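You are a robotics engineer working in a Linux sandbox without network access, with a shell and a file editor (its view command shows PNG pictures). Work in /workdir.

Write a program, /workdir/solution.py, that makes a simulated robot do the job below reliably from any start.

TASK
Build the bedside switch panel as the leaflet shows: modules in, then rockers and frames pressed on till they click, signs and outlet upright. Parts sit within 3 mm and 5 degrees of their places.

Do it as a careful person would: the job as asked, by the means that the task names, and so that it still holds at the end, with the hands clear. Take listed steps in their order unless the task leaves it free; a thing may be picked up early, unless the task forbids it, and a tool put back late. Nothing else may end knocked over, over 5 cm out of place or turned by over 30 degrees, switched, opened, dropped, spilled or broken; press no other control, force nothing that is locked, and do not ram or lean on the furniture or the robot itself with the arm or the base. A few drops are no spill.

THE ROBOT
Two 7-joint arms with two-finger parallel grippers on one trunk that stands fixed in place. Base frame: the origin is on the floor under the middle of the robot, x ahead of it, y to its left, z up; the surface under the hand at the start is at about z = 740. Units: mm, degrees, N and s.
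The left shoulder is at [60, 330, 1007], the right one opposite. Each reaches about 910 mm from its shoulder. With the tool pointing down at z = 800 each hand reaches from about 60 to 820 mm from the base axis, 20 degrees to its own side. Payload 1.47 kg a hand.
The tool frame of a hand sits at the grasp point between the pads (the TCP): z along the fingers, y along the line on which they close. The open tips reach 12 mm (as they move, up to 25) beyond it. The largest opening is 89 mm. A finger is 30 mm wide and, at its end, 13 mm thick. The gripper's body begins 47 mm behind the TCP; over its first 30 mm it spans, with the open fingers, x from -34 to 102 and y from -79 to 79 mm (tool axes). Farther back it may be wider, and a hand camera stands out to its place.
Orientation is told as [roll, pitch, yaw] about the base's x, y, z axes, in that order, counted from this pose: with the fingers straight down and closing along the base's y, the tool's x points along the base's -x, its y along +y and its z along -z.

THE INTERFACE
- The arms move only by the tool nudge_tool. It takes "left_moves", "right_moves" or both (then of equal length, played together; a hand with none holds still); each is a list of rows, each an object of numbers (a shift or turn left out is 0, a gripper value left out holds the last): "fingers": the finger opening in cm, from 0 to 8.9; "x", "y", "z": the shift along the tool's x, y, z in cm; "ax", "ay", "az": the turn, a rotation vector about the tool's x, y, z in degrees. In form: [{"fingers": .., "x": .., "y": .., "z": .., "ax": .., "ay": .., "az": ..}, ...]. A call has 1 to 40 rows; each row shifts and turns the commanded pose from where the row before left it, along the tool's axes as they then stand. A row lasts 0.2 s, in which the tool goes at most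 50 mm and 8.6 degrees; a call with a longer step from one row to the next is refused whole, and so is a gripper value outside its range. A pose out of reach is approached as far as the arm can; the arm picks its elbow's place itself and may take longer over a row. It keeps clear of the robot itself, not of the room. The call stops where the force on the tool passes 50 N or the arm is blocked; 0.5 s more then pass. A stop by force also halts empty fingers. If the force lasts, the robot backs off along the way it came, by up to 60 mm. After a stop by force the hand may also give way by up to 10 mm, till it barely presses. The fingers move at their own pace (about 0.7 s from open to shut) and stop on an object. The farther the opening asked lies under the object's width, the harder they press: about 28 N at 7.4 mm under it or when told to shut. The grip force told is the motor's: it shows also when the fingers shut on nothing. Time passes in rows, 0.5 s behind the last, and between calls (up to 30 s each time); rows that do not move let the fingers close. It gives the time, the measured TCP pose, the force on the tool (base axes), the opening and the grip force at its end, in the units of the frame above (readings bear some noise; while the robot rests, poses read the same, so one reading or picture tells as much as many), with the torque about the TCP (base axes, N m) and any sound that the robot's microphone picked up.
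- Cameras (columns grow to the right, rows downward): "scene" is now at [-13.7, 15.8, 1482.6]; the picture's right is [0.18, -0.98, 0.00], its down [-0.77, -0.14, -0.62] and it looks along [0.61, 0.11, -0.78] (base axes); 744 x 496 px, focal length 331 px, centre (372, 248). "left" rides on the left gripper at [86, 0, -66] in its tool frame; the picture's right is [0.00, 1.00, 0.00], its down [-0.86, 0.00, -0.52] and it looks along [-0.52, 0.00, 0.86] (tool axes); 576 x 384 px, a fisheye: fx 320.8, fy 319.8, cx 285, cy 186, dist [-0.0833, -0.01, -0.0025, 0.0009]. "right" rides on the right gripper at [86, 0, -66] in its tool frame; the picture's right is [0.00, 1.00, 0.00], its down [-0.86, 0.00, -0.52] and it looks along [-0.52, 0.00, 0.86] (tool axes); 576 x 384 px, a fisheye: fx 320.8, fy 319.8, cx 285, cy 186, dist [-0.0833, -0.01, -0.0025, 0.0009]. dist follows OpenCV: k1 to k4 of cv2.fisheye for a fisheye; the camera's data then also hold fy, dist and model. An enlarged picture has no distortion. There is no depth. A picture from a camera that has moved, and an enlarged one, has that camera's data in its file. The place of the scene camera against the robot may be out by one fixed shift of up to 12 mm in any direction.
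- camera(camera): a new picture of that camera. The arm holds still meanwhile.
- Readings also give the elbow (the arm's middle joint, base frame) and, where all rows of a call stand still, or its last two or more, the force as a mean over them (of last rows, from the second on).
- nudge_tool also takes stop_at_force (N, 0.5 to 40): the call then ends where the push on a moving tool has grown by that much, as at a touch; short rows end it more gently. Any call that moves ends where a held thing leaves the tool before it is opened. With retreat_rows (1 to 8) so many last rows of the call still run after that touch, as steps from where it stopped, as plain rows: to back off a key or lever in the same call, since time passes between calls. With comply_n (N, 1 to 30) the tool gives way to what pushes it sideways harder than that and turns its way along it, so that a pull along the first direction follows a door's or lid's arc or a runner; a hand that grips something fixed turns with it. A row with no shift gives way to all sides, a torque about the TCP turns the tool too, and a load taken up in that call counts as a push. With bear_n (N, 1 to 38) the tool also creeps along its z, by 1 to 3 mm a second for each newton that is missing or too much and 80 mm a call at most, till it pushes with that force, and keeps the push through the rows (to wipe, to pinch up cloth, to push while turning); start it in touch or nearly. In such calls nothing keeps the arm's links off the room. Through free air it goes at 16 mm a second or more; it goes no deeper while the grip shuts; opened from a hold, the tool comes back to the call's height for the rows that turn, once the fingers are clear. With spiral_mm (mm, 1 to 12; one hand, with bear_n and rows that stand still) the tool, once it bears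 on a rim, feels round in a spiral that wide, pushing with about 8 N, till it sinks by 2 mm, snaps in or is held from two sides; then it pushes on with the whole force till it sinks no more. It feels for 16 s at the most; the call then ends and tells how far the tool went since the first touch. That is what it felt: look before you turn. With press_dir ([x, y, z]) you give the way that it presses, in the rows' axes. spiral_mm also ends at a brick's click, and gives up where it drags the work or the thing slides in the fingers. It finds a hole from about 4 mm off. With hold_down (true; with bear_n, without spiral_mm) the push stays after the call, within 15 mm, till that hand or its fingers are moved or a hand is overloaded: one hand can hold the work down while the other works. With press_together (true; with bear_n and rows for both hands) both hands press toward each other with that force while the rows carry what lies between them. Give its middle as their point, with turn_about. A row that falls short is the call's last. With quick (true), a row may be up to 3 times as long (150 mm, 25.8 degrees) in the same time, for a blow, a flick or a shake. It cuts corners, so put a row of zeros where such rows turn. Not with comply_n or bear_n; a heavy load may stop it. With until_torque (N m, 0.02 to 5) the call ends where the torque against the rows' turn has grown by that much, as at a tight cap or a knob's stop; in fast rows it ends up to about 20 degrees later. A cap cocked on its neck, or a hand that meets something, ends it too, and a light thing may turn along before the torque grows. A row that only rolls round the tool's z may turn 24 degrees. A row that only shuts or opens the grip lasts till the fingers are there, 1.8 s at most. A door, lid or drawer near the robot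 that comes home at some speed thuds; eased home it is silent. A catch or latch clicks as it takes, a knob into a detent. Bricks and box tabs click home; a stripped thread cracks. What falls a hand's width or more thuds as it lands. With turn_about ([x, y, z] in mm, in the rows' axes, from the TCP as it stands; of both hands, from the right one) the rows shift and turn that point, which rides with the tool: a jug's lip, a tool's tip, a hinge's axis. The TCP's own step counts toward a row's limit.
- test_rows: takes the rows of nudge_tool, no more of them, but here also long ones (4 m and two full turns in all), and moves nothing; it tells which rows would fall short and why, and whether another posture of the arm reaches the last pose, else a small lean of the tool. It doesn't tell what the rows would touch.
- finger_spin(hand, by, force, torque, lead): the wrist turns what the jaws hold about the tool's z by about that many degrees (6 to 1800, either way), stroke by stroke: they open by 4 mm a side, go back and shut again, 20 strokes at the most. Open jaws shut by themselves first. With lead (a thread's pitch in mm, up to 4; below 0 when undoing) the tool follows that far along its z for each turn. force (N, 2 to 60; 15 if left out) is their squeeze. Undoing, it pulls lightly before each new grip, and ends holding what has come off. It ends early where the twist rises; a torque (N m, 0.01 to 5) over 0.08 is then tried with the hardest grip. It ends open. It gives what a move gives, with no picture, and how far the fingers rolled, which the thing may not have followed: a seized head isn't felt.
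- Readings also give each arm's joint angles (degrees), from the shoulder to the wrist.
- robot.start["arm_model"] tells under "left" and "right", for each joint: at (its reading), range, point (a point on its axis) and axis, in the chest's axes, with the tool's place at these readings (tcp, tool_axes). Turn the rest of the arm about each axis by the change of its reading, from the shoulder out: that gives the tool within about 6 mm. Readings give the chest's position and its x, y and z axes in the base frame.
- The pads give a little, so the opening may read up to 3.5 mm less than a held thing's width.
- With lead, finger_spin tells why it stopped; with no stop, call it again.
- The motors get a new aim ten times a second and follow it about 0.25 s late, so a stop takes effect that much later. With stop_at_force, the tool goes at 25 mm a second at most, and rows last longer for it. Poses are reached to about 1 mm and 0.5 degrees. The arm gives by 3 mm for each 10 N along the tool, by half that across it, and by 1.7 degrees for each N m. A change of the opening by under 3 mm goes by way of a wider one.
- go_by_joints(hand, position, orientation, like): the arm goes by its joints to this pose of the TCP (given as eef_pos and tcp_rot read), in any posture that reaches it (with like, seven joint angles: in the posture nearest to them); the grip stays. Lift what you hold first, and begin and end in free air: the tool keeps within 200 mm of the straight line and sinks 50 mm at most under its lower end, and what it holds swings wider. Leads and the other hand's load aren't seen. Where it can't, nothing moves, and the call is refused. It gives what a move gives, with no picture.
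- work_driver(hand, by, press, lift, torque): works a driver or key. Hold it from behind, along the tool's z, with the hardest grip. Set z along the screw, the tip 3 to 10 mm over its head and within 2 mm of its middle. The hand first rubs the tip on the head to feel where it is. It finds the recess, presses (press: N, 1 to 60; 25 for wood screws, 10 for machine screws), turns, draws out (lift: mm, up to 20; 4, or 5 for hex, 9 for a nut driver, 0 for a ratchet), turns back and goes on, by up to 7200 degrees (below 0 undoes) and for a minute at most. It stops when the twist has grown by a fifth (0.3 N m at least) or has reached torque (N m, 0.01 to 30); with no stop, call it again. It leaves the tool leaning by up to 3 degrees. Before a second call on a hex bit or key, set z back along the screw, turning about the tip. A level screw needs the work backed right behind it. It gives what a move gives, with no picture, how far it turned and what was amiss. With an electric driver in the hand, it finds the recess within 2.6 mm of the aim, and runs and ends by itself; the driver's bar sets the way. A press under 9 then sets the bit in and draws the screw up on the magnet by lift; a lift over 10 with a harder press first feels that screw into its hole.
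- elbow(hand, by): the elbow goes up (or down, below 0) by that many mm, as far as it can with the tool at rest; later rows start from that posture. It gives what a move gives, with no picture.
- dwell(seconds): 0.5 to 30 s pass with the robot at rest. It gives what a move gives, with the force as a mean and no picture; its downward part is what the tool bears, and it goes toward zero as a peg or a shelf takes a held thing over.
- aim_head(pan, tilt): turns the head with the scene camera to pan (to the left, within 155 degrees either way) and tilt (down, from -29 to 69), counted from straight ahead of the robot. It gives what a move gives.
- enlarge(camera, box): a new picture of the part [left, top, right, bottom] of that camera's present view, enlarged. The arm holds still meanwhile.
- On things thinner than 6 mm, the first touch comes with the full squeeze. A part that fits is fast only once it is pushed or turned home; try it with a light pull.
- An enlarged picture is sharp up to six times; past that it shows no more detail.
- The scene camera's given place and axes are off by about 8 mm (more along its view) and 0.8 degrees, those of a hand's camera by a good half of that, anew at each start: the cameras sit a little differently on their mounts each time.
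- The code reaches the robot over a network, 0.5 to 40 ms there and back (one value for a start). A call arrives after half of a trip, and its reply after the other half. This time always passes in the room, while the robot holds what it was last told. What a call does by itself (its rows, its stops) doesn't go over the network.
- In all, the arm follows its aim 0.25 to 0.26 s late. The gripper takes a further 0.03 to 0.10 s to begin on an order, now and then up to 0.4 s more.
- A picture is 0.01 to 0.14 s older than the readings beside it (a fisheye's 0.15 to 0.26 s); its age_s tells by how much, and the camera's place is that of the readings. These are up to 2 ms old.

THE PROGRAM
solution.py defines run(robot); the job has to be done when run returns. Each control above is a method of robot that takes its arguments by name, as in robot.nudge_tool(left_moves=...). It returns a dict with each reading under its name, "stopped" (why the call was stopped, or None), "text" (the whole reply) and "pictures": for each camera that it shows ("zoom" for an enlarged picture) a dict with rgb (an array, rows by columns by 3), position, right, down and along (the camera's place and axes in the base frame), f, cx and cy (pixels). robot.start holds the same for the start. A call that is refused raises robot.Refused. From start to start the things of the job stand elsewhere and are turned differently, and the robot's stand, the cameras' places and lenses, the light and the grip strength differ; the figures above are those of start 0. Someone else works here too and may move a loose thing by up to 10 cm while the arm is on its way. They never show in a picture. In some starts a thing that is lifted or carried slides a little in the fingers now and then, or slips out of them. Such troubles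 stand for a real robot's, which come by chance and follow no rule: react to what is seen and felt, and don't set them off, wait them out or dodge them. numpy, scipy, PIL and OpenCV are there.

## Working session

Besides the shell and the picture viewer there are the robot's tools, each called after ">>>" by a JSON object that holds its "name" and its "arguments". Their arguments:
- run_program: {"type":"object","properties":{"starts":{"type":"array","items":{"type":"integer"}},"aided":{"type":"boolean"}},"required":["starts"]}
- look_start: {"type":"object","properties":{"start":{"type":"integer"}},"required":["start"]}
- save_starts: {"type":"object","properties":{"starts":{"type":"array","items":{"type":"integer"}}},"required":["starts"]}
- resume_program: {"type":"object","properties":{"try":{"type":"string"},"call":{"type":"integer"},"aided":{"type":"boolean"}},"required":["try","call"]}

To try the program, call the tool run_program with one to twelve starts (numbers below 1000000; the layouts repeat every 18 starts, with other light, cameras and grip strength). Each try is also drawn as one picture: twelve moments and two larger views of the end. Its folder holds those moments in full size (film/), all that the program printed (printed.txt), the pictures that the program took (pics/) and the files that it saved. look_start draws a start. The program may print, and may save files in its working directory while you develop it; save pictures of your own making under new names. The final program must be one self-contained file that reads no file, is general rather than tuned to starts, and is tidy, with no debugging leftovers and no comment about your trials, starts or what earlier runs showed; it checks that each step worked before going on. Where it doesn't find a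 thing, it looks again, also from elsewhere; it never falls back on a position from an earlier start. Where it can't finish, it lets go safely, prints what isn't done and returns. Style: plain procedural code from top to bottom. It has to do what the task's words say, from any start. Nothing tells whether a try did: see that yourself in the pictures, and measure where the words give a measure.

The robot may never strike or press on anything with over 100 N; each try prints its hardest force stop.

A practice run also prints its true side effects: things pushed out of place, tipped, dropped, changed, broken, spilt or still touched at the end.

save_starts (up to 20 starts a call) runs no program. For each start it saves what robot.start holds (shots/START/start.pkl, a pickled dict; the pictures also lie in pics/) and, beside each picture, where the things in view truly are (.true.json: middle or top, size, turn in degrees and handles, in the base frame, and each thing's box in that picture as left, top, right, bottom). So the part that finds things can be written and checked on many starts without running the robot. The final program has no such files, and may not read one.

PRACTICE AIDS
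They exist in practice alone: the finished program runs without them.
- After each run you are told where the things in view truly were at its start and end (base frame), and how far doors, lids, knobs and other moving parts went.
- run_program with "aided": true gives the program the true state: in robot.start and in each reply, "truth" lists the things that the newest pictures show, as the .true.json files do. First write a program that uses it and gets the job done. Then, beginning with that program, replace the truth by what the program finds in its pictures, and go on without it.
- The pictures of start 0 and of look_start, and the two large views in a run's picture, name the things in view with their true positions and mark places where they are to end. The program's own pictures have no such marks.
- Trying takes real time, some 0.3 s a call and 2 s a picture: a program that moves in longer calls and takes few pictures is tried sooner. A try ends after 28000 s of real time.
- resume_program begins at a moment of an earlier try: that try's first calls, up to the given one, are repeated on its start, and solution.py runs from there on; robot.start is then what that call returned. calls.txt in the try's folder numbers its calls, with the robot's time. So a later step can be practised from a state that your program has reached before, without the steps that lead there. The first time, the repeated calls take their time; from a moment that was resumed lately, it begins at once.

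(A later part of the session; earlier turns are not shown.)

```bash
cd /workdir; cat src/07*.py
```

```text
# ---------------------------------------------------------------- planning grips

PALM = np.array([block(72, 162, -77, -44), block(38, 40, -86, -44, 86), block(120, 112, -200, -85, -8),
                 block(130, 130, -310, -200)])
TABLE_BODY = block(4000, 4000, 0, TABLE_TOP)
TILTS = (-28, -14, 0, 14, 28, 42, 55)


def gaps(poses, blocks, things):
    """For each pose of the blocks, how far they keep from the things; below 0 they overlap."""
    result = np.full(len(poses), np.inf)
    middles, halves = blocks.mean(1), np.ptp(blocks, axis=1) / 2
    for at, others in things:
        others = np.asarray(others)
        relative = inverse(at) @ poses
        own = relative[:, :3, :3].transpose(0, 2, 1)
        crossed = np.cross(np.eye(3)[:, None], own[:, None]).reshape(-1, 9, 3) + 1e-7
        normals = np.concatenate([np.broadcast_to(np.eye(3), own.shape), own, crossed / length(crossed)[..., None]], 1)
        normals = normals.transpose(0, 2, 1)
        apart = ((middles @ own + relative[:, None, :3, 3]) @ normals)[:, :, None] - (others.mean(1) @ normals)[:, None]
        spans = (halves @ np.abs(own @ normals))[:, :, None] + (np.ptp(others, axis=1) / 2 @ np.abs(normals))[:, None]
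        result = np.minimum(result, (np.abs(apart) - spans).max(3).min((1, 2)))
    return result


def seated(job):
    return [(job.panel @ seat.at, SHAPES[seat.kind].hull) for seat in job.done]


def surroundings(job, part):
    """What a hand has to keep off while it handles a part, and spots on the mat with the room around them."""
    scene = Record(things=loose_things(job, part) + job.blocked + [(job.leaflet, [LEAFLET_BODY + [[-3, 0, 0], [3, 3, 3]]])],
                   panel=[(job.panel, [PANEL_BODY])] + seated(job),
                   floors=[(np.eye(4), [TABLE_BODY]), (job.mat, [MAT_BODY + [[-2, -2, 0], [2, 2, 0]]])], stands={})
    grid = moved(job.mat, np.array(list(itertools.product(range(-348, 349, 12), range(-120, 121, 12), [2]))))
    room = gaps(np.array([pose(spot) for spot in grid]), block(0, 0, 0, 0)[None], scene.things + scene.panel)
    chosen = []
    for k in np.argsort(length(grid - job.panel[:3, 3]) / 1000 - np.minimum(room, 60)):
        if room[k] > 18 and (length(grid[chosen] - grid[k]) > 35).all():
            chosen.append(k)
    scene.spots, scene.room = grid[chosen], room[chosen]
    return scene


def clearance(scene, poses, width, opening, on_panel=False):
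    """For each pose of a hand that closes on a width: how far it keeps from the things, and from the floors."""
    fingers = finger_blocks(width, opening)
    things, floors = (scene.things, scene.floors + scene.panel) if on_panel else (scene.things + scene.panel, scene.floors)
    middle, spread = poses[:, :3, 3].mean(0), np.ptp(poses[:, :2, 3], axis=0).max()

    def near(reach):
        return [(at, blocks) for at, blocks in things if length(at[:2, 3] - middle[:2]) < reach + spread + np.abs(blocks).max()]

    return (np.minimum(gaps(poses, fingers, near(110)), gaps(poses, PALM, near(230) + floors)),
            gaps(poses, fingers, floors))


def reach_left(hand, poses):
    """For each tool pose, how much farther the arm could stretch; below 0 it or its wrist cannot get there."""
    fingers, outward = poses[:, :3, 2], (poses[:, :3, 3] - SHOULDERS[hand]) * [1, 1, 0]
    distance = length(outward)
    outward = outward / distance[:, None]
    lean_out, lean_aside = (fingers * outward).sum(1), np.cross(outward, fingers)[:, 2]
    back = fingers * lean_out[:, None] - outward
    wrist = poses[:, :3, 3] - 247 * fingers + 76 * back / length(back)[:, None] - SHOULDERS[hand]
    stretch = np.maximum(length(wrist), length(wrist + Z * 85))
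    rolled = (poses[:, :3, 0] * outward).sum(1) < -0.85 * length(poses[:, :2, 0])
    awkward = rolled | (np.abs(lean_aside) > np.where(lean_out > 0.4, 0.35, 0.55)) | (lean_out < -0.55)
    return np.where(awkward, -1, np.minimum(643 - stretch, distance - 170 - 300 * np.maximum(lean_out, 0)))


def ease(job, hand, poses):
    """How comfortable tool poses are for an arm; minus infinity for those that it cannot take."""
    left = reach_left(hand, poses)
    for at in job.out_of_reach[hand]:
        left[(length((poses - at)[:, :2, 3]) < 25) & ((poses[:, :3, :3] * at[:3, :3]).sum((1, 2)) > 2.8)] = -1
    return np.where(left > 0, ramp(left, 0, 60) + 0.5 * (hand == job.hand), -np.inf)


def twist(job, hand, poses):
    """A toll on turning a hand far from how it stands."""
    return 0.4 * (1 - poses[:, :3, 0] @ job.aim[hand][:3, 0])


def on_panel(job, part):
    return bool(inside(job.panel, PANEL_BODY, moved(part.at, SHAPES[part.kind].middle)))


def straight_plans(job, scene, part, seat, margin):
    """Ways to take a part by its ends, square, and carry it straight to its seat; the best first."""
    thing = SHAPES[part.kind]
    if angle_between(part.at[:3, 2], Z) > 20:
        return []
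    handle = thing.handles[0][0]
    width = np.ptp(handle[:, 1])
    choices = np.array(list(itertools.product((0,) if seat.offset else (0, -3, 3), (1.4, 2.9), (0, 180))))
    grips = np.array([pose((seat.offset + shift, 0, handle[0, 2] + rise + fingertip(width)), turn(Z * roll) @ TOOL_DOWN)
                      for shift, rise, roll in choices])
    ends = job.panel @ seat.at @ grips
    found = []
    for spin, play in itertools.product((0, 180) if thing.family in ("module", "frame") else (0,), (12, 7)):
        at, opening = part.at @ pose(axes=turn(Z * spin)), min(width + play, WIDEST)
        beside, below = clearance(scene, at @ grips, width, opening, on_panel(job, part))
        merits = 2 * ramp(beside, 0, 5) + play / 10 - np.abs(choices[:, 0]) / 4 - choices[:, 1]
        for hand in SIDES:
            rolls = np.array([[posture(hand, one)[1] for one in poses] for poses in (at @ grips, ends)])
            totals = merits + ease(job, hand, at @ grips) + ease(job, hand, ends) - twist(job, hand, at @ grips)
            totals -= np.abs(rolls[0] - rolls[1]) / 200 + ramp(np.abs(rolls).max(0), 115, 150)
            totals = np.where((beside > margin) & (below > 0.4), totals, -np.inf)
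            best = totals.argmax()
            found.append(Record(merit=totals[best], hand=hand, grip=at @ grips[best], held=inverse(grips[best]),
                                width=width, opening=opening, slim=False, end=ends[best], rest=None))
    return best_first(found)


def best_first(plans):
    return sorted((plan for plan in plans if np.isfinite(plan.merit)), key=lambda plan: -plan.merit)


def upper_side(at):
    """The axis of a part, with its sign, that points up the most."""
    axis = np.abs(at[2, :3]).argmax()
    return np.eye(3)[axis] * np.sign(at[2, axis])


def holds(job, scene, part, margin):
    """Sets of like ways to take hold of a part: for each handle, side and tilt, the tool poses and their merits."""
    thing = SHAPES[part.kind]
    its_floor = [(pose(Z * (lowest(thing, part.at) - TABLE_TOP)), [TABLE_BODY])]
    sideways = (-4, 0, 4) if thing.family == "frame" else range(-14, 15, 2)
    shifts = np.array([(x, 0, z) for x in sideways for z in (-12, -8, -5, -3, -1.2, 3)])
    for (handle, axis), side, skew in itertools.product(thing.handles, (1, -1), (0,) if margin > 2 else (0, -12, 12)):
        across, size = side * part.at[:3, axis], np.ptp(handle, axis=0)
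        if abs(across[2]) > 0.68:
            continue
        ahead = np.cross(across, -Z) / length(across[:2])
        upright = pose(moved(part.at, handle.mean(0)), np.array([ahead, across, np.cross(ahead, across)]).T @ turn(X * skew))
        counts = np.where(np.arange(3) == axis, 1, np.ceil(size)).astype(int)
        face = moved(part.at, handle[0] + (np.indices(counts).reshape(3, -1).T + 0.5) / counts * size)
        face += across * size[axis] / 2 * np.sign(across @ upright[:3, 2]) * -1
        bottom = moved(inverse(upright), face)[:, 2].max() + 0.5
        width, opening = size[axis], min(size[axis] + 10, WIDEST)
        for tilt in TILTS:
            poses = np.tile(upright @ pose(axes=turn(Y * tilt)), (len(shifts), 1, 1))
            tips = moved(upright, shifts + Z * (bottom - 15 * abs(math.sin(math.radians(tilt)))))
            poses[:, :3, 3] = tips - poses[0, :3, 2] * fingertip(width)
            local = (face - tips[:, None]) @ poses[0, :3, :3]
            areas = ((np.abs(local[..., 0]) < 15) & (np.abs(local[..., 2] + 17) < 17)).mean(1) * size.prod() / width
            use = (areas > 30) & (np.maximum(*(reach_left(hand, poses) for hand in SIDES)) > 0)
            if not use.any():
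                continue
            poses, areas = poses[use], areas[use]
            beside, below = clearance(scene, poses, width, opening, on_panel(job, part))
            below = np.minimum(below, gaps(poses, finger_blocks(width, width), its_floor))
            merits = 3 * np.sqrt(ramp(areas, 20, 140)) + 2 * ramp(beside, 0, 6) + ramp(below, 0, 5)
            merits -= np.abs(shifts[use, 0]) / 30 + steepness(tilt) + (opening - width < 6) + abs(across[2]) + abs(skew) / 12
            use = (beside > margin) & (below > 0.8)
            if use.any():
                yield Record(poses=poses[use], merits=merits[use], areas=areas[use], width=width, opening=opening)


def steepness(tilt):
    return max(tilt, -2 * tilt) ** 2 / 3000


def set_downs(thing, held, up):
    """Tilts of the tool at which a held part, when let go, settles with a side up; each with a toll."""
    toward = held[:3, :3] @ up
    if abs(toward[1]) > 0.3:
        return []
    exact = math.degrees(math.atan2(toward[0], -toward[2]))
    size = np.ptp(thing.corners, axis=0)
    tipping = math.degrees(math.atan2(np.abs(np.cross(held[1, :3], up)) @ size - 2.6, np.abs(up) @ size))
    tilts = [(exact + share * tipping, 2 * abs(share)) for share in (0, -0.3, 0.3, -0.55, 0.55)]
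    return [(tilt, toll + steepness(tilt)) for tilt, toll in tilts if TILTS[0] - 2 < tilt < TILTS[-1] + 2]


def hang(thing, helds, width, tilt):
    """For each hold, with the tool at a tilt: how far the part hangs under the TCP, and under the fingers."""
    tilted = pose(axes=TOOL_DOWN @ turn(Y * tilt))
    rows = (tilted @ helds)[..., 2, :]
    bottom = (rows[..., :3] @ thing.corners.T).min(-1) + rows[..., 3]
    return -bottom, moved(tilted, corners(finger_blocks(width, width)))[:, 2].min() - bottom


def regrips(job, scene, part, margin, shift):
    """Ways to take a part and set it down more nearly face up or, if a shift will do, just elsewhere; best first."""
    thing, now = SHAPES[part.kind], upper_side(part.at)
    ups = [up for up in np.concatenate([np.eye(3), -np.eye(3)]) if up @ Z > now @ Z or shift and up @ now > 0]
    found = []
    for hold in holds(job, scene, part, margin) if ups else ():
        helds = np.linalg.inv(hold.poses) @ part.at
        for up, hand in itertools.product(ups, SIDES):
            for tilt, toll in set_downs(thing, helds[0], up):
                free = hang(thing, helds, hold.width, tilt)[1]
                merits = hold.merits + ramp(free, -2, 4) + ease(job, hand, hold.poses) - twist(job, hand, hold.poses)
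                merits = np.where(free > -2, merits, -np.inf)
                best = merits.argmax()
                found.append(Record(merit=merits[best] - toll + 10 * (up @ Z), hand=hand, grip=hold.poses[best],
                                    held=helds[best], width=hold.width, opening=hold.opening,
                                    slim=hold.areas[best] < 60, tilt=tilt, up=up))
    return best_first(found)


def put_downs(job, scene, part, seat, plan):
    """The plan of a regrip, completed in turn by each place on the mat where it can end; the best first."""
    thing, hand, goal = SHAPES[part.kind], plan.hand, (job.panel @ seat.at)[:3, 3]
    rolls = np.arange(-135, 136, 15)
    if hand not in scene.stands:
        scene.stands[hand] = np.array([[tool_pose(hand, spot, roll) for roll in rolls] for spot in scene.spots])
    ends = scene.stands[hand] @ pose(axes=turn(Y * plan.tilt))
    ends[..., :3, 3] -= ends[..., :3, :3] @ moved(plan.held, thing.middle)
    under_tcp, under_fingers = hang(thing, plan.held, plan.width, plan.tilt)
    ends[..., 2, 3] = MAT_TOP + under_tcp - min(under_fingers, 0)
    outward = {one: (scene.spots - SHOULDERS[one])[:, :2] for one in SIDES}
    merits = 2 * ramp(scene.room, 20, 60) - (length(scene.spots - part.at[:3, 3]) + length(scene.spots - goal)) / 400
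    merits = merits[:, None] + ease(job, hand, ends.reshape(-1, 4, 4)).reshape(-1, len(rolls)) - np.abs(rolls) / 200
    if plan.up @ Z > 0:
        takers = [length(outward[one]) for one in SIDES if length((goal - SHOULDERS[one])[:2]) < 710]
        merits += 10 * ramp(np.min(takers or [length(outward[hand])], 0), 715, 670)[:, None]
    else:
        leaning = scene.stands[hand][:, len(rolls) // 2] @ pose(Z * -14, turn(Y * TILTS[-1])) @ pose(Z * -24)
        merits += (3 * (gaps(leaning, PALM, scene.things + scene.panel) > 3) + 2 * ramp(length(outward[hand]), 640, 560))[:, None]
        hinges = (ends @ plan.held)[..., :2, 0 if plan.up @ Y else 1]
        merits -= 5 * np.abs((hinges * outward[hand][:, None]).sum(2)) / length(outward[hand])[:, None]
    order = [k for k in np.argsort(-merits.ravel())[:120] if np.isfinite(merits.flat[k])]
    if order:
        ends, merits = ends.reshape(-1, 4, 4)[order], merits.ravel()[order]
        room = np.minimum(clearance(scene, ends, plan.width, plan.opening)[0],
                          gaps(ends @ plan.held, thing.hull, scene.things + scene.panel) - 3)
        for k in np.argsort(-merits - 2 * ramp(room, 4, 14)):
            if room[k] > 4:
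                yield Record(**{**vars(plan), "end": ends[k], "rest": come_to_rest(thing, ends[k] @ plan.held, plan.up)})


def come_to_rest(thing, at, up):
    """The pose in which a part ends that is let go on one edge and falls flat, with a side up."""
    axis = np.cross(at[:3, :3] @ up, Z)
    points = moved(at, thing.corners)
    edge = points[points[:, 2].argmin()]
    fall = turn(axis / (length(axis) + 1e-9) * angle_between(at[:3, :3] @ up, Z))
    rest = pose(edge, fall) @ pose(-edge) @ at
    return shifted(rest, Z * (MAT_TOP - lowest(thing, rest)))


def detours(job, scene, part, seat, margin, shift):
    """Ways to take a part to a spot on the mat from where it can go on to its seat; the best first."""
    dead_ends = []
    for regrip in regrips(job, scene, part, margin, shift)[:40 if shift else 6]:
        fresh = (plan for plan in put_downs(job, scene, part, seat, regrip)
                 if not any(alike(plan.rest, other, 30, 40) for other in dead_ends))
        for plan in itertools.islice(fresh, 3):
            later = Record(kind=part.kind, at=plan.rest)
            if straight_plans(job, scene, later, seat, 2.5) or any(detours(job, scene, later, seat, 2.5, False)):
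                yield plan
                break
            dead_ends.append(plan.rest)
        if len(dead_ends) > (20 if shift else 3):
            return


def choose_plan(job, part, seat, only_aside=False):
    """The best next step for a part, with as much room around the fingers as can be had; None if there is none."""
    scene = surroundings(job, part)
    for margin in (2.5, 0.5, -1.5):
        straight = [] if only_aside else straight_plans(job, scene, part, seat, margin)
        for plan in itertools.chain(straight, detours(job, scene, part, seat, margin, True)):
            if sum(alike(plan.grip, grip, 8, 12) for grip in part.failures) < 2:
                return plan
    return None
```

```bash
cd /workdir; cat src/08*.py src/09*.py
```

```text
# ---------------------------------------------------------------- handling

CARRY_HEIGHT = 816.0
NOTHING = np.zeros((0, 3))


def overhang(at, load=NOTHING):
    """How far the fingers, or the corners of what they hold, hang under the TCP."""
    return -(np.concatenate([corners(finger_blocks(50, 50)), load]) @ at[2, :3]).min()


def route(job, hand, start, target, load):
    """Poses by which a tool crosses from over one pose to over another, above all the parts and clear of the leaflet."""
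    height = CARRY_HEIGHT + max(overhang(start, load), overhang(target, load))
    first, last = (shifted(at, Z * max(height - at[2, 3], 0)) for at in (start, target))
    leaflet, back = [(job.leaflet, [LEAFLET_BODY])], -100 * job.mat[:3, 1]
    wanted = min(gaps(np.array([first, last]), PALM, leaflet).min() - 2, 25)
    for stops in ([], [shifted(first, back)], [shifted(last, back)], [shifted(first, back), shifted(last, back)]):
        way = [first, *stops, last]
        if gaps(np.concatenate([path(hand, *leg, 30) for leg in zip(way, way[1:])]), PALM, leaflet).min() > wanted:
            break
    return way


def holding(job, hand, width):
    return abs(opening_of(job, hand) - width) < 3.6


def travel(job, hand, target, load=NOTHING):
    """Takes a tool, open or with a load, to a pose or as near over it as is safe. Tells whether it got there."""
    width = opening_of(job, hand) if len(load) else WIDEST
    for _ in range(3):
        first, *way = route(job, hand, job.aim[hand], target, load)
        if not alike(first, job.aim[hand], 3, 1):
            glide(job, hand, first, step=25)
        if not len(load) and opening_of(job, hand) < WIDEST - 3:
            set_fingers(job, hand, WIDEST)
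        for stop in way:
            if holding(job, hand, width):
                swing(job, hand, stop)
        if not holding(job, hand, width):
            return False
        if alike(tool(job, hand), way[-1], 5, 3):
            return True
    job.out_of_reach[hand].append(target)
    return False


def lower(job, hand, target, step=5.0, force=6.0):
    """Goes down to a pose, or till the tool meets something. Gives the height that is left."""
    glide(job, hand, target, step=step, stop_at_force=force)
    return tool(job, hand)[2, 3] - target[2, 3]


def rise(job, hand, height, step=15.0):
    """Straight up. After a push the aim of the arm lies deeper than the tool, so it may take a second go."""
    goal = tool(job, hand)[2, 3] + height
    for _ in range(3):
        job.aim[hand] = tool(job, hand)
        if goal - job.aim[hand][2, 3] > 4:
            glide(job, hand, shifted(job.aim[hand], Z * (goal - job.aim[hand][2, 3])), step=step)


def rest(job):
    if job.hand:
        travel(job, job.hand, rest_pose(job.hand))
        job.hand = None


def take_over(job, hand):
    if job.hand != hand:
        rest(job)
        job.hand = hand


def over_grip(plan):
    """Where a hand waits to look at the part that it is about to take: drawn back, and with its camera not low."""
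    tilt = math.degrees(math.asin(plan.grip[2, 0]))
    tips = plan.grip @ pose(Z * 20, turn(Y * -min(tilt, 0)))
    return shifted(tips @ pose(Z * -105), Z * 85 * (1 - math.cos(math.radians(max(tilt, 0)))))


def overlook(job, spot, distance, roll=0):
    """A hand and a pose for it from which its camera looks down on a spot."""
    def merit(hand, at, tilt):
        room = gaps(at[None], PALM, [(job.leaflet, [LEAFLET_BODY])])[0]
        return (max(ease(job, hand, at[None])[0], -9) - 9 * (room < 15) - abs(tilt - 20) / 50
                - length(spot - SHOULDERS[hand]) / 1000 - abs(posture(hand, at)[1] - roll) / 60)

    choices = [(hand, tool_pose(hand, spot, own_roll) @ pose(axes=turn(Y * tilt)) @ pose(Z * -distance), tilt)
               for hand in SIDES for tilt in (20, 5, 35) for own_roll in (roll, roll - 60, roll + 60)]
    return max(choices, key=lambda one: merit(*one))[:2]


def forget(job, part):
    job.loose = [one for one in job.loose if one is not part]


def is_known(job, part):
    return any(one is part for one in job.loose)


def examine(job, part, plan=None):
    """Measures a part from where a plan starts and, in doubt, from other sides. Forgets it if it is not there."""
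    start, hint = part.at, None
    for roll in (0, 45, -45):
        spot = moved(part.at, SHAPES[part.kind].middle)
        hand, hover = (plan.hand, over_grip(plan)) if plan and not roll else overlook(job, spot, 130, roll)
        take_over(job, hand)
        travel(job, hand, hover)
        found = inspect(job, hand, part)
        likely = found.quality > 0.3 and found.agreement > 0.6
        if beyond_doubt(found) or likely and hint and alike(found.at, hint.at, 3, 8):
            part.kind, part.at, part.sure, part.fallen = found.kind, found.at, True, False
            return True
        if likely:
            hint, part.at = found, found.at
        elif roll and not hint:
            break
    job.phantoms += [] if part.sure else [(part.kind, start)]
    forget(job, part)
    return False


def take(job, part, plan):
    """Grips a part as planned. Gives its pose in the tool's frame, or None with the hand clear again."""
    hand, grip = plan.hand, plan.grip
    clear = max(PANEL_TOP + 14 - grip[2, 3] + overhang(grip), 18)
    glide(job, hand, shifted(grip, Z * (clear + 8)), opening=plan.opening)
    settle(job, hand, shifted(grip, Z * clear), 1.2)
    if plan.opening - plan.width < 6 and lower(job, hand, shifted(grip, Z * 17)) < 3:
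        settle(job, hand, shifted(grip, Z * 15), 0.5)
    if plan.slim:
        lower(job, hand, shifted(grip, Z * 3))
        lower(job, hand, shifted(grip, Z * -3), 1.0, 4.0)
        glide(job, hand, shifted(job.aim[hand], Z * 1.5))
    else:
        lower(job, hand, grip)
    if tool(job, hand)[2, 3] - grip[2, 3] < 3.5:
        set_fingers(job, hand, plan.width - SQUEEZE)
        if holding(job, hand, plan.width):
            held = inverse(tool(job, hand)) @ grip @ plan.held
            held[1, 3] = plan.held[1, 3]
            return held
        set_fingers(job, hand, plan.opening)
    rise(job, hand, 40)
    part.failures.append(grip)
    return None


def mark_dropped(job, hand, part):
    """Notes that a part has left the fingers, and looks where it landed."""
    below = moved(tool(job, hand), Z * 20)
    part.at = levelled(pose(below), ground(job, below))
    part.fallen = True
    print("A", part.kind, "slipped out of the fingers.")
    examine(job, part)


def put_down(job, part, seat, plan):
    """Sets a held part down on the mat, where planned or, if something is in the way, elsewhere."""
    thing, hand = SHAPES[part.kind], plan.hand
    for attempt in range(4):
        arrived = travel(job, hand, plan.end, moved(plan.held, thing.corners))
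        left = lower(job, hand, shifted(plan.end, Z * 6)) + 6 if arrived else math.inf
        if left < 8:
            lower(job, hand, shifted(plan.end, Z * -6), 2.0, 4.0)
        if not holding(job, hand, plan.width):
            return mark_dropped(job, hand, part)
        if left < 8 or attempt == 3:
            break
        job.blocked.append((plan.rest, thing.hull))
        plan = next(put_downs(job, surroundings(job, part), part, seat, plan), plan)
    set_fingers(job, hand, plan.opening + 4 * (plan.opening < 80))
    part.at, part.failures = plan.rest, []
    rise(job, hand, 35)


def line_up(job, hand, part, seat, plan):
    """Brings a held part just over its seat by sight. Gives the seat's pose, or None if the part cannot go in so."""
    thing = SHAPES[part.kind]
    for look in range(4):
        guess = tool(job, hand) @ plan.held
        view = hand_view(job, hand, moved(guess, thing.middle), 340 if thing.family == "frame" else 280)
        at = sight_held(view, thing, guess)
        if at is None and not seat_doubted(job, seat):
            job.unseen.append(seat)
            return None
        at = guess if at is None else at
        plan.held = inverse(tool(job, hand)) @ at
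        view.screens.append((at, thing.hull))
        place = sight_seat(job, view, seat)
        if place is None:
            job.panel_lost = True
            return None
        fingers = corners(finger_blocks(plan.width, plan.width)[::2])
        tips = moved(inverse(plan.held), fingers[fingers[:, 2] > 0])
        crowded = seat.offset and tips[:, 0].mean() * np.sign(seat.offset) < abs(seat.offset) - 4
        if at[:3, 0] @ place[:3, 0] < 0 or crowded or tips[:, 2].min() + seat.at[2, 3] < -1.5:
            return None
        miss = inverse(place) @ at
        job.miss = miss  # DEBUG
        if length(miss[:2, 3]) < 0.3 + 0.2 * look and miss[2, 3] < seat.guided + 3.2 and length(turn_vector(miss)) < 1.5:
            break
        target = place @ pose(Z * (seat.guided + 2)) @ inverse(plan.held)
        aside = shifted(target, place[:3, 0] * np.sign(seat.offset) * 2.5 * (thing.family == "rocker"))
        if miss[2, 3] > seat.guided + 10:
            glide(job, hand, shifted(aside, Z * 20))
            if lower(job, hand, shifted(aside, Z * 4)) > 3:
                return None
        if miss[2, 3] > seat.guided + 3 and not alike(aside, target, 1, 1):
            settle(job, hand, aside, 1.0)
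        settle(job, hand, target, 0.35)
        if not holding(job, hand, plan.width):
            return None
    return place


def seat_doubted(job, seat):
    return any(one is seat for one in job.unseen)


def press_home(job, hand, part, seat, plan, place):
    """Lowers a lined-up part into its seat, feeling for it if need be. Tells whether it got home."""
    must_click, clicks = SHAPES[part.kind].family in ("rocker", "frame"), job.clicks
    home = place @ inverse(plan.held)

    def gap():
        return (tool(job, hand) - home)[2, 3]

    def is_home():
        return job.clicks > clicks if must_click else gap() < 3.5

    def sink():
        lower(job, hand, shifted(job.aim[hand], Z * (-gap() - 2.5)), 1.5 if must_click else 2.5)

    sink()
    for force, options in ((6, {}), (8, {"spiral_mm": 2.5}), (14, {})):
        before = gap()
        if not is_home() and holding(job, hand, plan.width):
            bear(job, hand, force, **options)
            if not is_home() and 2 < gap() < before - 2.5:
                sink()
    drag = (tool(job, hand) - home)[:3, 3] * (X + Y)
    if is_home() and length(drag) > 2.5:
        job.panel = shifted(job.panel, drag)
    return is_home()


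def sits_well(job, hand, seat):
    """Whether a hand's view shows a module at its place in the panel."""
    thing = SHAPES[seat.kind]
    view = hand_view(job, hand, moved(job.panel @ seat.at, thing.middle + Z * 10))
    fingers, view.screens = view.screens, view.screens + [(job.panel @ seat.at, thing.hull)]
    place = sight_seat(job, view, seat)
    if place is None:
        return False
    view.screens = fingers + [(place @ inverse(seat.at), assembly(job).blocks)]
    at = fit(thing, place, [view], (2, 1.2, 0.8, 0.5), (1, 1, 2, 1, 1, 1), pose(Z * 30))
    job.miss, job.note = inverse(place) @ at, agreement(view, thing, at, 0.7)  # DEBUG
    return alike(at @ pose(Z * 30), place @ pose(Z * 30), 2.2, 4) and agreement(view, thing, at, 0.7) > 0.55


def check_seat(job, seat):
    """Looks, in doubt from other sides too, whether a module that was let go sits in its seat."""
    for roll in (0, 70, -70):
        if roll:
            hand, hover = overlook(job, (job.panel @ seat.at)[:3, 3] + Z * 30, 90, roll)
            take_over(job, hand)
            travel(job, hand, hover)
        if sits_well(job, job.hand, seat):
            return True
    return False


def put_in(job, part, seat, plan):
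    """Takes a held part to its seat and puts it in; if that fails, the part is set down on the mat."""
    thing, hand = SHAPES[part.kind], plan.hand
    if travel(job, hand, job.panel @ seat.at @ inverse(plan.held), moved(plan.held, thing.corners)):
        for _ in range(3):
            place = line_up(job, hand, part, seat, plan) if holding(job, hand, plan.width) else None
            if place is None:
                break
            over = job.aim[hand]
            if press_home(job, hand, part, seat, plan, place):
                set_fingers(job, hand, plan.width + 12)
                rise(job, hand, 14, 7)
                rise(job, hand, 32)
                if thing.family in ("rocker", "frame") or check_seat(job, seat):
                    forget(job, part)
                    job.done.append(seat)
                else:
                    part.at, part.fallen = job.panel @ seat.at, True
                return
            rise(job, hand, max(over[2, 3] + 3 - tool(job, hand)[2, 3], 6), 4)
    if not holding(job, hand, plan.width):
        return mark_dropped(job, hand, part)
    part.failures.append(plan.grip)
    plan.up, plan.tilt = Z, min(set_downs(thing, plan.held, Z) or [(0, 0)], key=lambda one: one[1])[0]
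    back = Record(**{**vars(plan), "end": plan.grip, "rest": part.at})
    put_down(job, part, seat, next(put_downs(job, surroundings(job, part), part, seat, plan), back))


# ---------------------------------------------------------------- the job

def get_bearings(job):
    """Finds the panel, calibrates the cameras on it, and finds the mat, the leaflet and the parts."""
    call(job, "aim_head", pan=5, tilt=55)
    view = head_view(job)
    seen = panel_from_afar(view)
    if seen is None:
        return False
    job.panel = levelled(seen, PANEL_TOP)
    for hand in SIDES:
        own = calibrate(job, hand)
        swing(job, hand, rest_pose(hand))
        if own is None or hand != "left" and not alike(own, job.panel, 14, 1.5):
            return False
        job.panel = levelled(own, PANEL_TOP) if hand == "left" else job.panel
        change = job.panel @ inverse(own)
        job.bias[hand], job.aim[hand] = change @ job.bias[hand], change @ job.aim[hand]
    eye = job.panel @ inverse(seen) @ view.eye
    job.mount["scene"], view.eye = job.mount["scene"] @ inverse(view.eye) @ eye, eye
    view.white = job.white["scene"] = rail_colour(view, job.panel)
    job.mat = find_mat(view, job.panel)
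    job.leaflet = find_leaflet(view, job.mat)[0]
    search(job, lambda: not missing_kinds(job), view, False)
    return True


def overview(job):
    """A view from the head with the arms at rest; it also tells where the panel is if that has been lost."""
    rest(job)
    view = head_view(job)
    seen = panel_from_afar(view)
    if seen is not None and (job.panel_lost or not alike(seen, job.panel, 12, 3)):
        job.panel, job.panel_lost = levelled(seen, PANEL_TOP), False
    return view


def search(job, content, view, fallen=True):
    """Takes stock from a view of the head and then, till content, from the hands over place after place."""
    leads = take_stock(job, view, fallen)[:3]
    tour = [(-330, -80), (-380, 170), (-130, 170), (-80, -80), (80, -80), (330, -80), (380, 170), (130, 170)]
    seen = []
    for spot in leads + list(moved(job.mat, np.c_[tour, np.zeros(len(tour))])):
        if not content() and all(length(spot - other) > 70 for other in seen):
            seen.append(spot)
            hand, target = overlook(job, spot, 230)
            take_over(job, hand)
            if travel(job, hand, target):
                take_stock(job, hand_view(job, hand, spot, 384), True)


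def candidate(job, seat):
    """The part to fetch for a seat: parts and seats of a kind are paired from left to right."""
    def leftward(at):
        return moved(inverse(job.panel), at[:3, 3])[0]

    parts = sorted((part for part in job.loose if part.kind == seat.kind), key=lambda part: leftward(part.at))
    if not parts:
        kinds = [part.kind for part in job.loose]
        return next((part for part in job.loose if seat.kind in look_alikes(job, part) and not (part.sure and face_up(part))
                     and kinds.count(part.kind) > due_kinds(job).count(part.kind)), None)
    before = sum(one.kind == seat.kind and one.at[0, 3] < seat.at[0, 3] and not is_done(job, one)
                 for step in LEAFLET_STEPS for one in step)
    return parts[min(before, len(parts) - 1)]


def find_part(job, seat):
    """Gives a part for a seat. If none is known, it is looked for on the table and then on the panel."""
    if candidate(job, seat) is None:
        search(job, lambda: candidate(job, seat), overview(job))
    for bay in sorted(BAYS, key=lambda x: abs(x - seat.at[0, 3])):
        if candidate(job, seat) is None:
            job.loose.append(Record(kind=seat.kind, at=job.panel @ pose(X * bay), sure=False, fallen=True, failures=[]))
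            examine(job, job.loose[-1])
    return candidate(job, seat)


def approach(job, part, seat, only_aside=False):
    """Takes a hand over a part, measures it, and gives the plan for it; None if it is gone or cannot be taken."""
    kind = part.kind
    plan = None if part.fallen else choose_plan(job, part, seat, only_aside)
    for look in range(4):
        if not examine(job, part, plan) or part.kind != kind:
            return None
        plan = choose_plan(job, part, seat, only_aside)
        if plan is None or plan.hand == job.hand and alike(over_grip(plan), job.aim[job.hand], 45, 35):
            return plan
        if plan.hand == job.hand and look > 0 and travel(job, plan.hand, over_grip(plan)):
            return plan
    return None


def make_room(job, part):
    """Moves the nearest neighbour of a part that cannot be taken."""
    for other in sorted(job.loose, key=lambda one: length((one.at - part.at)[:3, 3]))[1:3]:
        seat = next(seat for step in LEAFLET_STEPS for seat in step if seat.kind == other.kind)
        job.blocked.append((pose(part.at[:3, 3]), [block(130, 130, -30, -10)]))
        plan = approach(job, other, seat, True)
        if plan:
            plan.held = take(job, other, plan)
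            if plan.held is not None:
                return put_down(job, other, seat, plan)


def fill(job, seat):
    """Fetches a part for a seat and puts it in, by way of the mat where it has to be gripped anew."""
    part = None
    for _ in range(10):
        if job.panel_lost:
            overview(job)
        if not is_known(job, part) or part.kind != seat.kind:
            part = find_part(job, seat)
        if part is None:
            return
        kind, plan = part.kind, approach(job, part, seat)
        if kind != seat.kind and face_up(part):
            continue
        if plan:
            plan.held = take(job, part, plan)
            if plan.held is not None:
                (put_in if plan.rest is None else put_down)(job, part, seat, plan)
        elif is_known(job, part) and part.kind == kind:
            make_room(job, part)
            part.failures = []
        if is_done(job, seat):
            return


def is_next(job, seat, step):
    """Whether a seat is empty, and no empty one beside it has to be filled first."""
    first = [one for one in step if seat.offset and not one.offset and abs(one.at[0, 3] - seat.at[0, 3]) < 35]
    return not is_done(job, seat) and all(is_done(job, one) for one in first)


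def run(robot):
    job = Record(robot=robot, readings=dict(robot.start), clicks=0, hand=None, aim={}, loose=[], done=[], blocked=[],
                 bias={hand: np.eye(4) for hand in SIDES}, mount={name: np.eye(4) for name in (*SIDES, "scene")},
                 white={name: np.zeros(3) for name in (*SIDES, "scene")}, panel_lost=False, phantoms=[], unseen=[],
                 out_of_reach={hand: [] for hand in SIDES})
    for hand in SIDES:
        job.aim[hand] = tool(job, hand)
        go_by_joints(job, hand, rest_pose(hand)) or swing(job, hand, rest_pose(hand))
    if not any(get_bearings(job) for _ in range(3)):
        print("Not done: the panel was not found, so nothing was put in.")
        return
    for step in LEAFLET_STEPS:
        for seat in step + step:
            if is_next(job, seat, step):
                fill(job, seat)
        if not all(is_done(job, seat) for seat in step):
            break
    rest(job)
    print("Not done: " + ", ".join(due_kinds(job)) + "." if due_kinds(job) else "The panel is built.")
```

```bash
cd /workdir; cat dev/wrap.py dev/v.py dev/t32.py dev/ed.py; cat solution.py
```

```text
"""dev wrapper: logs what sol does"""
import sys,pickle,time,traceback,importlib.util,shutil,os
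import numpy as np, cv2
cv2.setNumThreads(1)
np.set_printoptions(suppress=True,precision=1,linewidth=200)
def instrument(sol):
    S=sol; Z=S.Z; st=S.Record(job=None,n=0,calls=0,view=None,t0=time.time(),notes=[],cpu=time.process_time())
    log=open('log.txt','w',buffering=1); os.makedirs('v',exist_ok=True)
    def say(*a): print(f"{st.job.readings['time_s'] if st.job else 0:6.1f} c{st.calls}",*a,file=log)
    def note(*a): say('NOTE',*a); st.notes.append(' '.join(map(str,a)))
    def show(at): return 'None' if at is None else f"{at[:3,3].round(1)} y{S.bearing(at[:3,0]):.0f} u{(at[:3,2]*100).round().astype(int)}"
    def rel(at): return f"{at[:3,3].round(1)} r{S.turn_vector(at).round(1)}"
    def wrap(name,after=None,before=None):
        f=getattr(S,name)
        def g(*a,**k):
            b=before(*a,**k) if before else None
            t=time.process_time(); r=f(*a,**k); st.dt=time.process_time()-t; st.b=b
            if after: after(r,*a,**k)
            return r
        setattr(S,name,g)
    def a_call(r,job,control,**k):
        st.job=job; st.calls+=1
        if job.readings['time_s']>2000 or len(st.notes)>110: raise SystemExit
        ex=[l for l in r['text'].split('\n') if not l.startswith(('left_','right_','chest','time_s','head pan')) and 'joints allow' not in l and l.strip()] if control not in('enlarge','camera') else []
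        ex=[e.replace('the force on the tool changed by as much as was asked','TOUCH').split('; the commanded')[0] for e in ex]
        if ex:
            h=job.hand or 'left'; say('   ',control,ex,'F',job.readings[h+'_contact_force'],'op',job.readings[h+'_opening'])
            if any('limit' in e or 'reach' in e or 'blocked' in e or 'left the' in e or 'thud' in e for e in ex): note(ex[-1][:90])
    wrap('call',a_call)
    def snapshot(job): return {k:v for k,v in vars(job).items() if k not in('robot','readings')}
    def keep(view,job,**kw):
        st.n+=1; st.view=st.n
        im=np.nan_to_num(np.exp(view.image)-20).round().clip(0,255).astype(np.uint8)
        pickle.dump(dict(vars(view),image=cv2.imencode('.png',im)[1],job=snapshot(job),**kw),open(f'v/{st.n}.pkl','wb'))
    wrap('hand_view',lambda v,job,hand,spot,*a: keep(v,job,hand=hand,spot=spot,tool=S.tool(job,hand),by=sys._getframe(2).f_code.co_name))
    wrap('head_view',lambda v,job: (keep(v,job,by='head'),say('head view',st.n)))
    def a_locate(r,job,kinds,view,spot,reach,guesses=(),fallen=False):
        say('  locate v',st.view,kinds[0],len(kinds),'reach',reach,'->',getattr(r,'kind',''),show(getattr(r,'at',None)),f'q{r.quality:.2f} a{r.agreement:.2f} {st.dt:.1f}s')
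        pickle.dump((st.view,kinds,spot,reach,list(guesses),fallen,view.screens,view.white,r),open('v/locate.pkl','ab'))
    wrap('locate',a_locate)
    def a_stock(r,job,view,fallen):
        say('stock',len(job.loose),'missing',S.missing_kinds(job),f'{st.dt:.0f}s')
        if fallen or S.missing_kinds(job): note('stock v',st.view,'missing',S.missing_kinds(job))
    wrap('take_stock',a_stock)
    def a_plan(p,job,part,seat,*a):
        if p is None: note('no plan',part.kind,show(part.at),f'{st.dt:.1f}s'); return
        b=lambda at:f"roll{S.posture(p.hand,at)[1]:.0f} tilt{np.degrees(np.arcsin(at[2,0])):.0f}"
        say(' plan',part.kind,p.hand,f'w{p.width:.0f}/{p.opening:.0f}','slim'*bool(p.slim),b(p.grip),'->',b(p.end),'SEAT' if p.rest is None else show(p.rest),f'{st.dt:.1f}s')
    wrap('choose_plan',a_plan)
    wrap('examine',lambda r,job,part,*a: say(' examine',r,part.kind,show(part.at),'moved',(part.at-st.b[1])[:3,3].round(1)) or (not r and note('gone',part.kind,'v',st.view)) or (part.kind!=st.b[0] and note('kind',st.b[0],'is',part.kind)),lambda job,part,*a:(part.kind,part.at))
    wrap('inspect',lambda r,job,hand,part: S.beyond_doubt(r) or note('doubt',part.kind,'v',st.view))
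    wrap('go_by_joints',lambda r,job,hand,target,*a: r is None and note('refused',hand,show(target)))
    wrap('travel',lambda r,job,hand,target,*a: r or note('travel failed',hand,show(target)))
    wrap('take',lambda r,job,part,plan: say(' take',r is not None,'off',(S.tool(job,plan.hand)-plan.grip)[:3,3].round(1),'op',S.opening_of(job,plan.hand)) or (r is None and note('take failed',part.kind)))
    wrap('put_down',lambda r,job,part,seat,plan: say(' put down',part.kind,show(part.at)))
    wrap('lower',lambda r,job,hand,target,*a: say('   lower left',round(r,1),'xy',(S.tool(job,hand)-target)[:2,3].round(1)))
    def a_held(r,view,thing,guess):
        pickle.dump((st.view,[k for k,s in S.SHAPES.items() if s is thing][0],guess,view.screens,r),open('v/held.pkl','ab'))
        st.held=r; say('  held v',st.view,'None' if r is None else rel(S.inverse(guess)@r),f'q{getattr(view,"note",0):.2f}','in tool',None if r is None else (S.inverse(S.tool(st.job,st.job.hand))@r)[:3,3].round(1))
        if r is None or not S.alike(r,guess,5,8): note('held v',st.view,'None' if r is None else rel(S.inverse(guess)@r))
    wrap('sight_held',a_held)
    def a_seat(r,job,view,seat):
        say('  seat','None' if r is None else rel(S.inverse(st.b)@r),f'a{getattr(job,"note",0):.2f}','' if r is None or st.held is None else 'MISS '+rel(S.inverse(r)@st.held)); st.held=None
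        if r is None: note('seat not seen v',st.view)
    wrap('sight_seat',a_seat,lambda job,view,seat: job.panel@seat.at)
    wrap('line_up',lambda r,job,hand,part,*a: r is None and note('line_up refused',part.kind))
    wrap('bear',lambda r,job,hand,force,**k: note('spiral' if k else f'bear{force}'))
    wrap('press_home',lambda r,job,hand,part,seat,plan,place: say('  press',r,rel(S.inverse(place)@S.tool(job,hand)@plan.held)) or (not r and note('press failed',part.kind)))
    wrap('sits_well',lambda r,job,hand,seat: say('  sits',r,rel(job.miss),f'a{job.note:.2f}') or (not r and note('not sitting',seat.kind,'v',st.view)))
    wrap('mark_dropped',None,lambda job,hand,part: note('DROP',part.kind,show(S.tool(job,hand))))
    wrap('make_room',None,lambda job,part: note('make room',part.kind))
    wrap('fill',lambda r,job,seat: say('== END',seat.kind,S.is_done(job,seat),f'real {time.time()-st.t0:.0f} cpu {time.process_time()-st.cpu:.0f}'),lambda job,seat: say('== FILL',seat.kind,seat.at[0,3].round(1)))
    wrap('get_bearings',lambda r,job: say('bearings',r,show(job.panel),'mat',rel(S.inverse(job.panel)@job.mat) if r else '',{h:rel(job.mount[h]) for h in job.mount},{h:(job.bias[h]@job.panel-job.panel)[:3,3].round(1) for h in job.bias}))
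    P=float(open('/workdir/dev/drop.txt').read()); rng=np.random.default_rng(); own=S.travel
    def dropping(job,hand,target,load=S.NOTHING):
        if len(load) and sys._getframe(1).f_code.co_name=='put_in' and rng.random()<P:
            w=S.opening_of(job,hand); first,*way=S.route(job,hand,job.aim[hand],target,load)
            S.glide(job,hand,first,step=25)
            ps=S.between(hand,first,way[-1],20); d=S.length((way[-1]-first)[:3,3])/20
            k=int(np.clip(20-rng.uniform(15,110)/d,2,19)); S.swing(job,hand,ps[k])
            if S.holding(job,hand,w):
                S.glide(job,hand,ps[min(20,k+max(1,int(45/d)))],step=rng.uniform(8,30),opening=w+6); S.set_fingers(job,hand,max(w-9,2)); note('INJECT')
            return False
        return own(job,hand,target,load)
    S.travel=dropping
    return st,say
def run(robot):
    shutil.copy('/workdir/dev/sol.py','sol_used.py')
    spec=importlib.util.spec_from_file_location('sol','sol_used.py'); sol=importlib.util.module_from_spec(spec); spec.loader.exec_module(sol)
    st,say=instrument(sol)
    try: sol.run(robot)
    except SystemExit: say('ABORT'); print('ABORT')
    except Exception: say(traceback.format_exc()); print('CRASH',traceback.format_exc()[-500:])
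    open('notes.txt','w').write('; '.join(st.notes)+'\n')
    print(f'real {time.time()-st.t0:.0f} cpu {time.process_time()-st.cpu:.0f};','; '.join(st.notes)[:60])
"""show stored views: v.py run n n n"""
from tools import *
def load(run,n):
    d=pickle.load(open(glob.glob(f'/workdir/runs/{run}/v/{n}.pkl')[0],'rb'))
    d['image']=logarithm(cv2.imdecode(d['image'],1)); v=Record(**{'backdrops':[],**d}); v.job=Record(**d['job']); return v
def locs(run):
    out=[]
    with open(f'/workdir/runs/{run}/v/locate.pkl','rb') as f:
        while True:
            try: out.append(pickle.load(f))
            except EOFError: return out
if __name__=='__main__':
    ims=[]
    for a in sys.argv[1:]:
        if not a.isdigit(): run=a; L=locs(run); continue
        v=load(run,a); im=rgb(v).copy()
        for l in L:
            if l[0]==int(a) and hasattr(l[-1],'at'): draw(im,v,SHAPES[l[-1].kind],l[-1].at,(255,0,255) if l[-1].quality>.4 else (0,255,255),r=.9)
        k=440/im.shape[0]; im=cv2.resize(im,None,fx=k,fy=k,interpolation=cv2.INTER_AREA)
        cv2.putText(im,f'{a} {v.by}',(3,14),0,.5,(255,255,0),1); ims.append(im)
    save('v.png',grid(ims,min(3,len(ims))))
"""re-run inspect on stored views: t32.py run n n n  (part = the loose one nearest the spot)"""
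from v import *
import sol
def redo(run,n,fallen=None,kind=None):
    v=load(run,n); job=v.job; job.readings={}
    part=min(job.loose,key=lambda p:length(moved(p.at,SHAPES[p.kind].middle)-v.spot))
    if fallen is not None: part.fallen=fallen
    sol.hand_view=lambda *a:v
    f=sol.locate; L=[]
    def g(*a): r=f(*a); L.append((a[4],r)); return r
    sol.locate=g; t=time.time(); r=sol.inspect(job,v.hand,part); sol.locate=f
    print(run,n,part.kind,'fallen'*part.fallen,f'{time.time()-t:.1f}s')
    for reach,x in L:
        if x.kind==part.kind or x is r: print('   *'[3*(x is r)],reach,x.kind,show(x.at),f'L{x.level:.0f} w{x.worth:.0f} q{x.quality:.2f} a{x.agreement:.2f}')
    return v,r
if __name__=='__main__':
    ims=[]; fallen=None
    for a in sys.argv[1:]:
        if a=='F': fallen=True; continue
        if not a.isdigit(): run=a; continue
        v,r=redo(run,a,fallen); im=rgb(v).copy(); v.backdrops=[]; v.screens=[]; draw(im,v,SHAPES[r.kind],r.at,r=1.1)
        k=440/im.shape[0]; im=cv2.resize(im,None,fx=k,fy=k,interpolation=cv2.INTER_AREA); cv2.putText(im,a,(3,14),0,.5,(255,255,0),1); ims.append(im)
    save('v.png',grid(ims,min(3,len(ims))))
def edit(p,*pairs):
    p='/workdir/'+p; s=open(p).read()
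    for a,b in zip(pairs[::2],pairs[1::2]):
        if isinstance(a,tuple):
            i=s.index(a[0]); j=s.index(a[1],i) if a[1] else len(s); s=s[:i]+b+s[j:]
        else:
            assert s.count(a)==1,(p,a,s.count(a)); s=s.replace(a,b)
    open(p,'w').write(s)
import sys
sys.path.insert(0,'/workdir/dev')
from wrap import run
```

```bash
cd /workdir; echo 0 > dev/drop.txt; cat > dev/final.sh <<'EOF'
cd /workdir; cat src/0*.py | grep -v '# DEBUG' | python3 -c "
import sys,re
s=sys.stdin.read(); s=re.sub(r'\n{4,}','\n\n\n',s); open('solution.py','w').write(s)"
python3 -m py_compile solution.py; wc -l solution.py
EOF
sh dev/final.sh; grep -n "DEBUG\|TRACE" solution.py; sed -n 495,503p runs/023_start6/calls.txt | cut -c1-400
```

```text
1786 solution.py
495 734.3 s enlarge
496 737.5 s nudge_tool
497 738.3 s go_by_joints
498 739.6 s nudge_tool
499 740.6 s nudge_tool
500 741.5 s nudge_tool
501 743.8 s go_by_joints
502 744.7 s nudge_tool
503 746.9 s go_by_joints
```

>>> {"name": "run_program", "arguments": {"starts": [19,25]}}

```text
start 19: the program ran to its end; ended at 939 s after 709 calls; force stops 0; side effects: none; picture: runs/024_start19/film.png
truly, at the start (base frame, mm): wide switch module middle [763.0, 354.0, 757.0], turned -74.0 degrees; wide switch module middle [696.0, -160.0, 767.0], turned -144.0 degrees; wide switch module middle [440.0, 322.0, 767.0], turned -92.0 degrees; wide switch module middle [705.0, 146.0, 767.0], turned 85.0 degrees; narrow switch module middle [642.0, 125.0, 767.0], turned 28.0 degrees; narrow switch module middle [522.0, 332.0, 767.0], turned -116.0 degrees; narrow switch module middle [388.0, 50.0, 757.0], turned -8.0 degrees; outlet module middle [598.0, -143.0, 768.0], turned -90.0 degrees; wide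 rocker middle [725.0, 8.0, 752.0], turned -90.0 degrees; wide rocker middle [692.0, 331.0, 754.0], turned -145.0 degrees; wide rocker middle [805.0, -189.0, 744.0], turned 154.0 degrees; wide rocker middle [604.0, 192.0, 754.0], turned 75.0 degrees; narrow rocker middle [542.0, 386.0, 754.0], turned -108.0 degrees; narrow rocker middle [607.0, 50.0, 754.0], turned -103.0 degrees; narrow rocker middle [732.0, 67.0, 751.0], turned 115.0 degrees; cover frame middle [435.0, 440.0, 756.0], turned -160.0 degrees
truly, at the end (base frame, mm): wide switch module middle [480.0, 238.0, 773.0], turned -90.0 degrees; wide switch module middle [480.0, 119.0, 773.0], turned -90.0 degrees; wide switch module middle [480.0, 208.0, 773.0], turned -90.0 degrees; wide switch module middle [480.0, 149.0, 773.0], turned 90.0 degrees; narrow switch module middle [481.0, 46.0, 773.0], turned -90.0 degrees; narrow switch module middle [480.0, 65.0, 773.0], turned -90.0 degrees; narrow switch module middle [481.0, 25.0, 773.0], turned 90.0 degrees; outlet module middle [480.0, -43.0, 774.0], turned -90.0 degrees; wide rocker middle [480.0, 238.0, 790.0], turned -90.0 degrees; wide rocker middle [480.0, 208.0, 790.0], turned -90.0 degrees; wide rocker middle [480.0, 149.0, 790.0], turned -90.0 degrees; wide rocker middle [480.0, 119.0, 790.0], turned -90.0 degrees; narrow rocker middle [480.0, 65.0, 790.0], turned -90.0 degrees; narrow rocker middle [481.0, 46.0, 790.0], turned -90.0 degrees; narrow rocker middle [481.0, 25.0, 790.0], turned -90.0 degrees; cover frame middle [480.0, 223.0, 784.0], turned 90.0 degrees
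The panel is built.

start 25: the program ran to its end; ended at 1109 s after 816 calls; force stops 0; side effects: none; picture: runs/024_start25/film.png
truly, at the start (base frame, mm): wide switch module middle [642.0, 152.0, 767.0], turned -107.0 degrees; wide switch module middle [548.0, -65.0, 767.0], turned -90.0 degrees; wide switch module middle [548.0, 332.0, 767.0], turned -90.0 degrees; wide switch module middle [548.0, 2.0, 767.0], turned -90.0 degrees; narrow switch module middle [668.0, 444.0, 767.0], turned -8.0 degrees; narrow switch module middle [561.0, 78.0, 767.0], turned -62.0 degrees; narrow switch module middle [335.0, 160.0, 757.0], turned 172.0 degrees; outlet module middle [652.0, -65.0, 768.0], turned 176.0 degrees; wide rocker middle [645.0, 45.0, 754.0], turned -105.0 degrees; wide rocker middle [539.0, 221.0, 754.0], turned -106.0 degrees; wide rocker middle [660.0, -7.0, 754.0], turned -97.0 degrees; wide rocker middle [652.0, 214.0, 754.0], turned 79.0 degrees; narrow rocker middle [389.0, 461.0, 754.0], turned -23.0 degrees; narrow rocker middle [674.0, -191.0, 753.0], turned 92.0 degrees; narrow rocker middle [666.0, 374.0, 754.0], turned -133.0 degrees; cover frame middle [425.0, 375.0, 756.0], turned -90.0 degrees
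truly, at the end (base frame, mm): wide switch module middle [430.0, 208.0, 773.0], turned -90.0 degrees; wide switch module middle [430.0, 119.0, 773.0], turned -90.0 degrees; wide switch module middle [431.0, 238.0, 773.0], turned -90.0 degrees; wide switch module middle [430.0, 150.0, 773.0], turned -90.0 degrees; narrow switch module middle [430.0, 65.0, 773.0], turned -90.0 degrees; narrow switch module middle [430.0, 25.0, 773.0], turned -90.0 degrees; narrow switch module middle [430.0, 45.0, 773.0], turned 89.0 degrees; outlet module middle [430.0, -44.0, 774.0], turned -90.0 degrees; wide rocker middle [431.0, 238.0, 790.0], turned -90.0 degrees; wide rocker middle [430.0, 208.0, 790.0], turned -90.0 degrees; wide rocker middle [430.0, 150.0, 790.0], turned -90.0 degrees; wide rocker middle [430.0, 119.0, 790.0], turned -90.0 degrees; narrow rocker middle [430.0, 65.0, 790.0], turned -90.0 degrees; narrow rocker middle [430.0, 45.0, 790.0], turned -90.0 degrees; narrow rocker middle [430.0, 25.0, 790.0], turned -90.0 degrees; cover frame middle [430.0, 134.0, 784.0], turned -90.0 degrees
A narrow module slipped out of the fingers.
A red rocker slipped out of the fingers.
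The panel is built.
```

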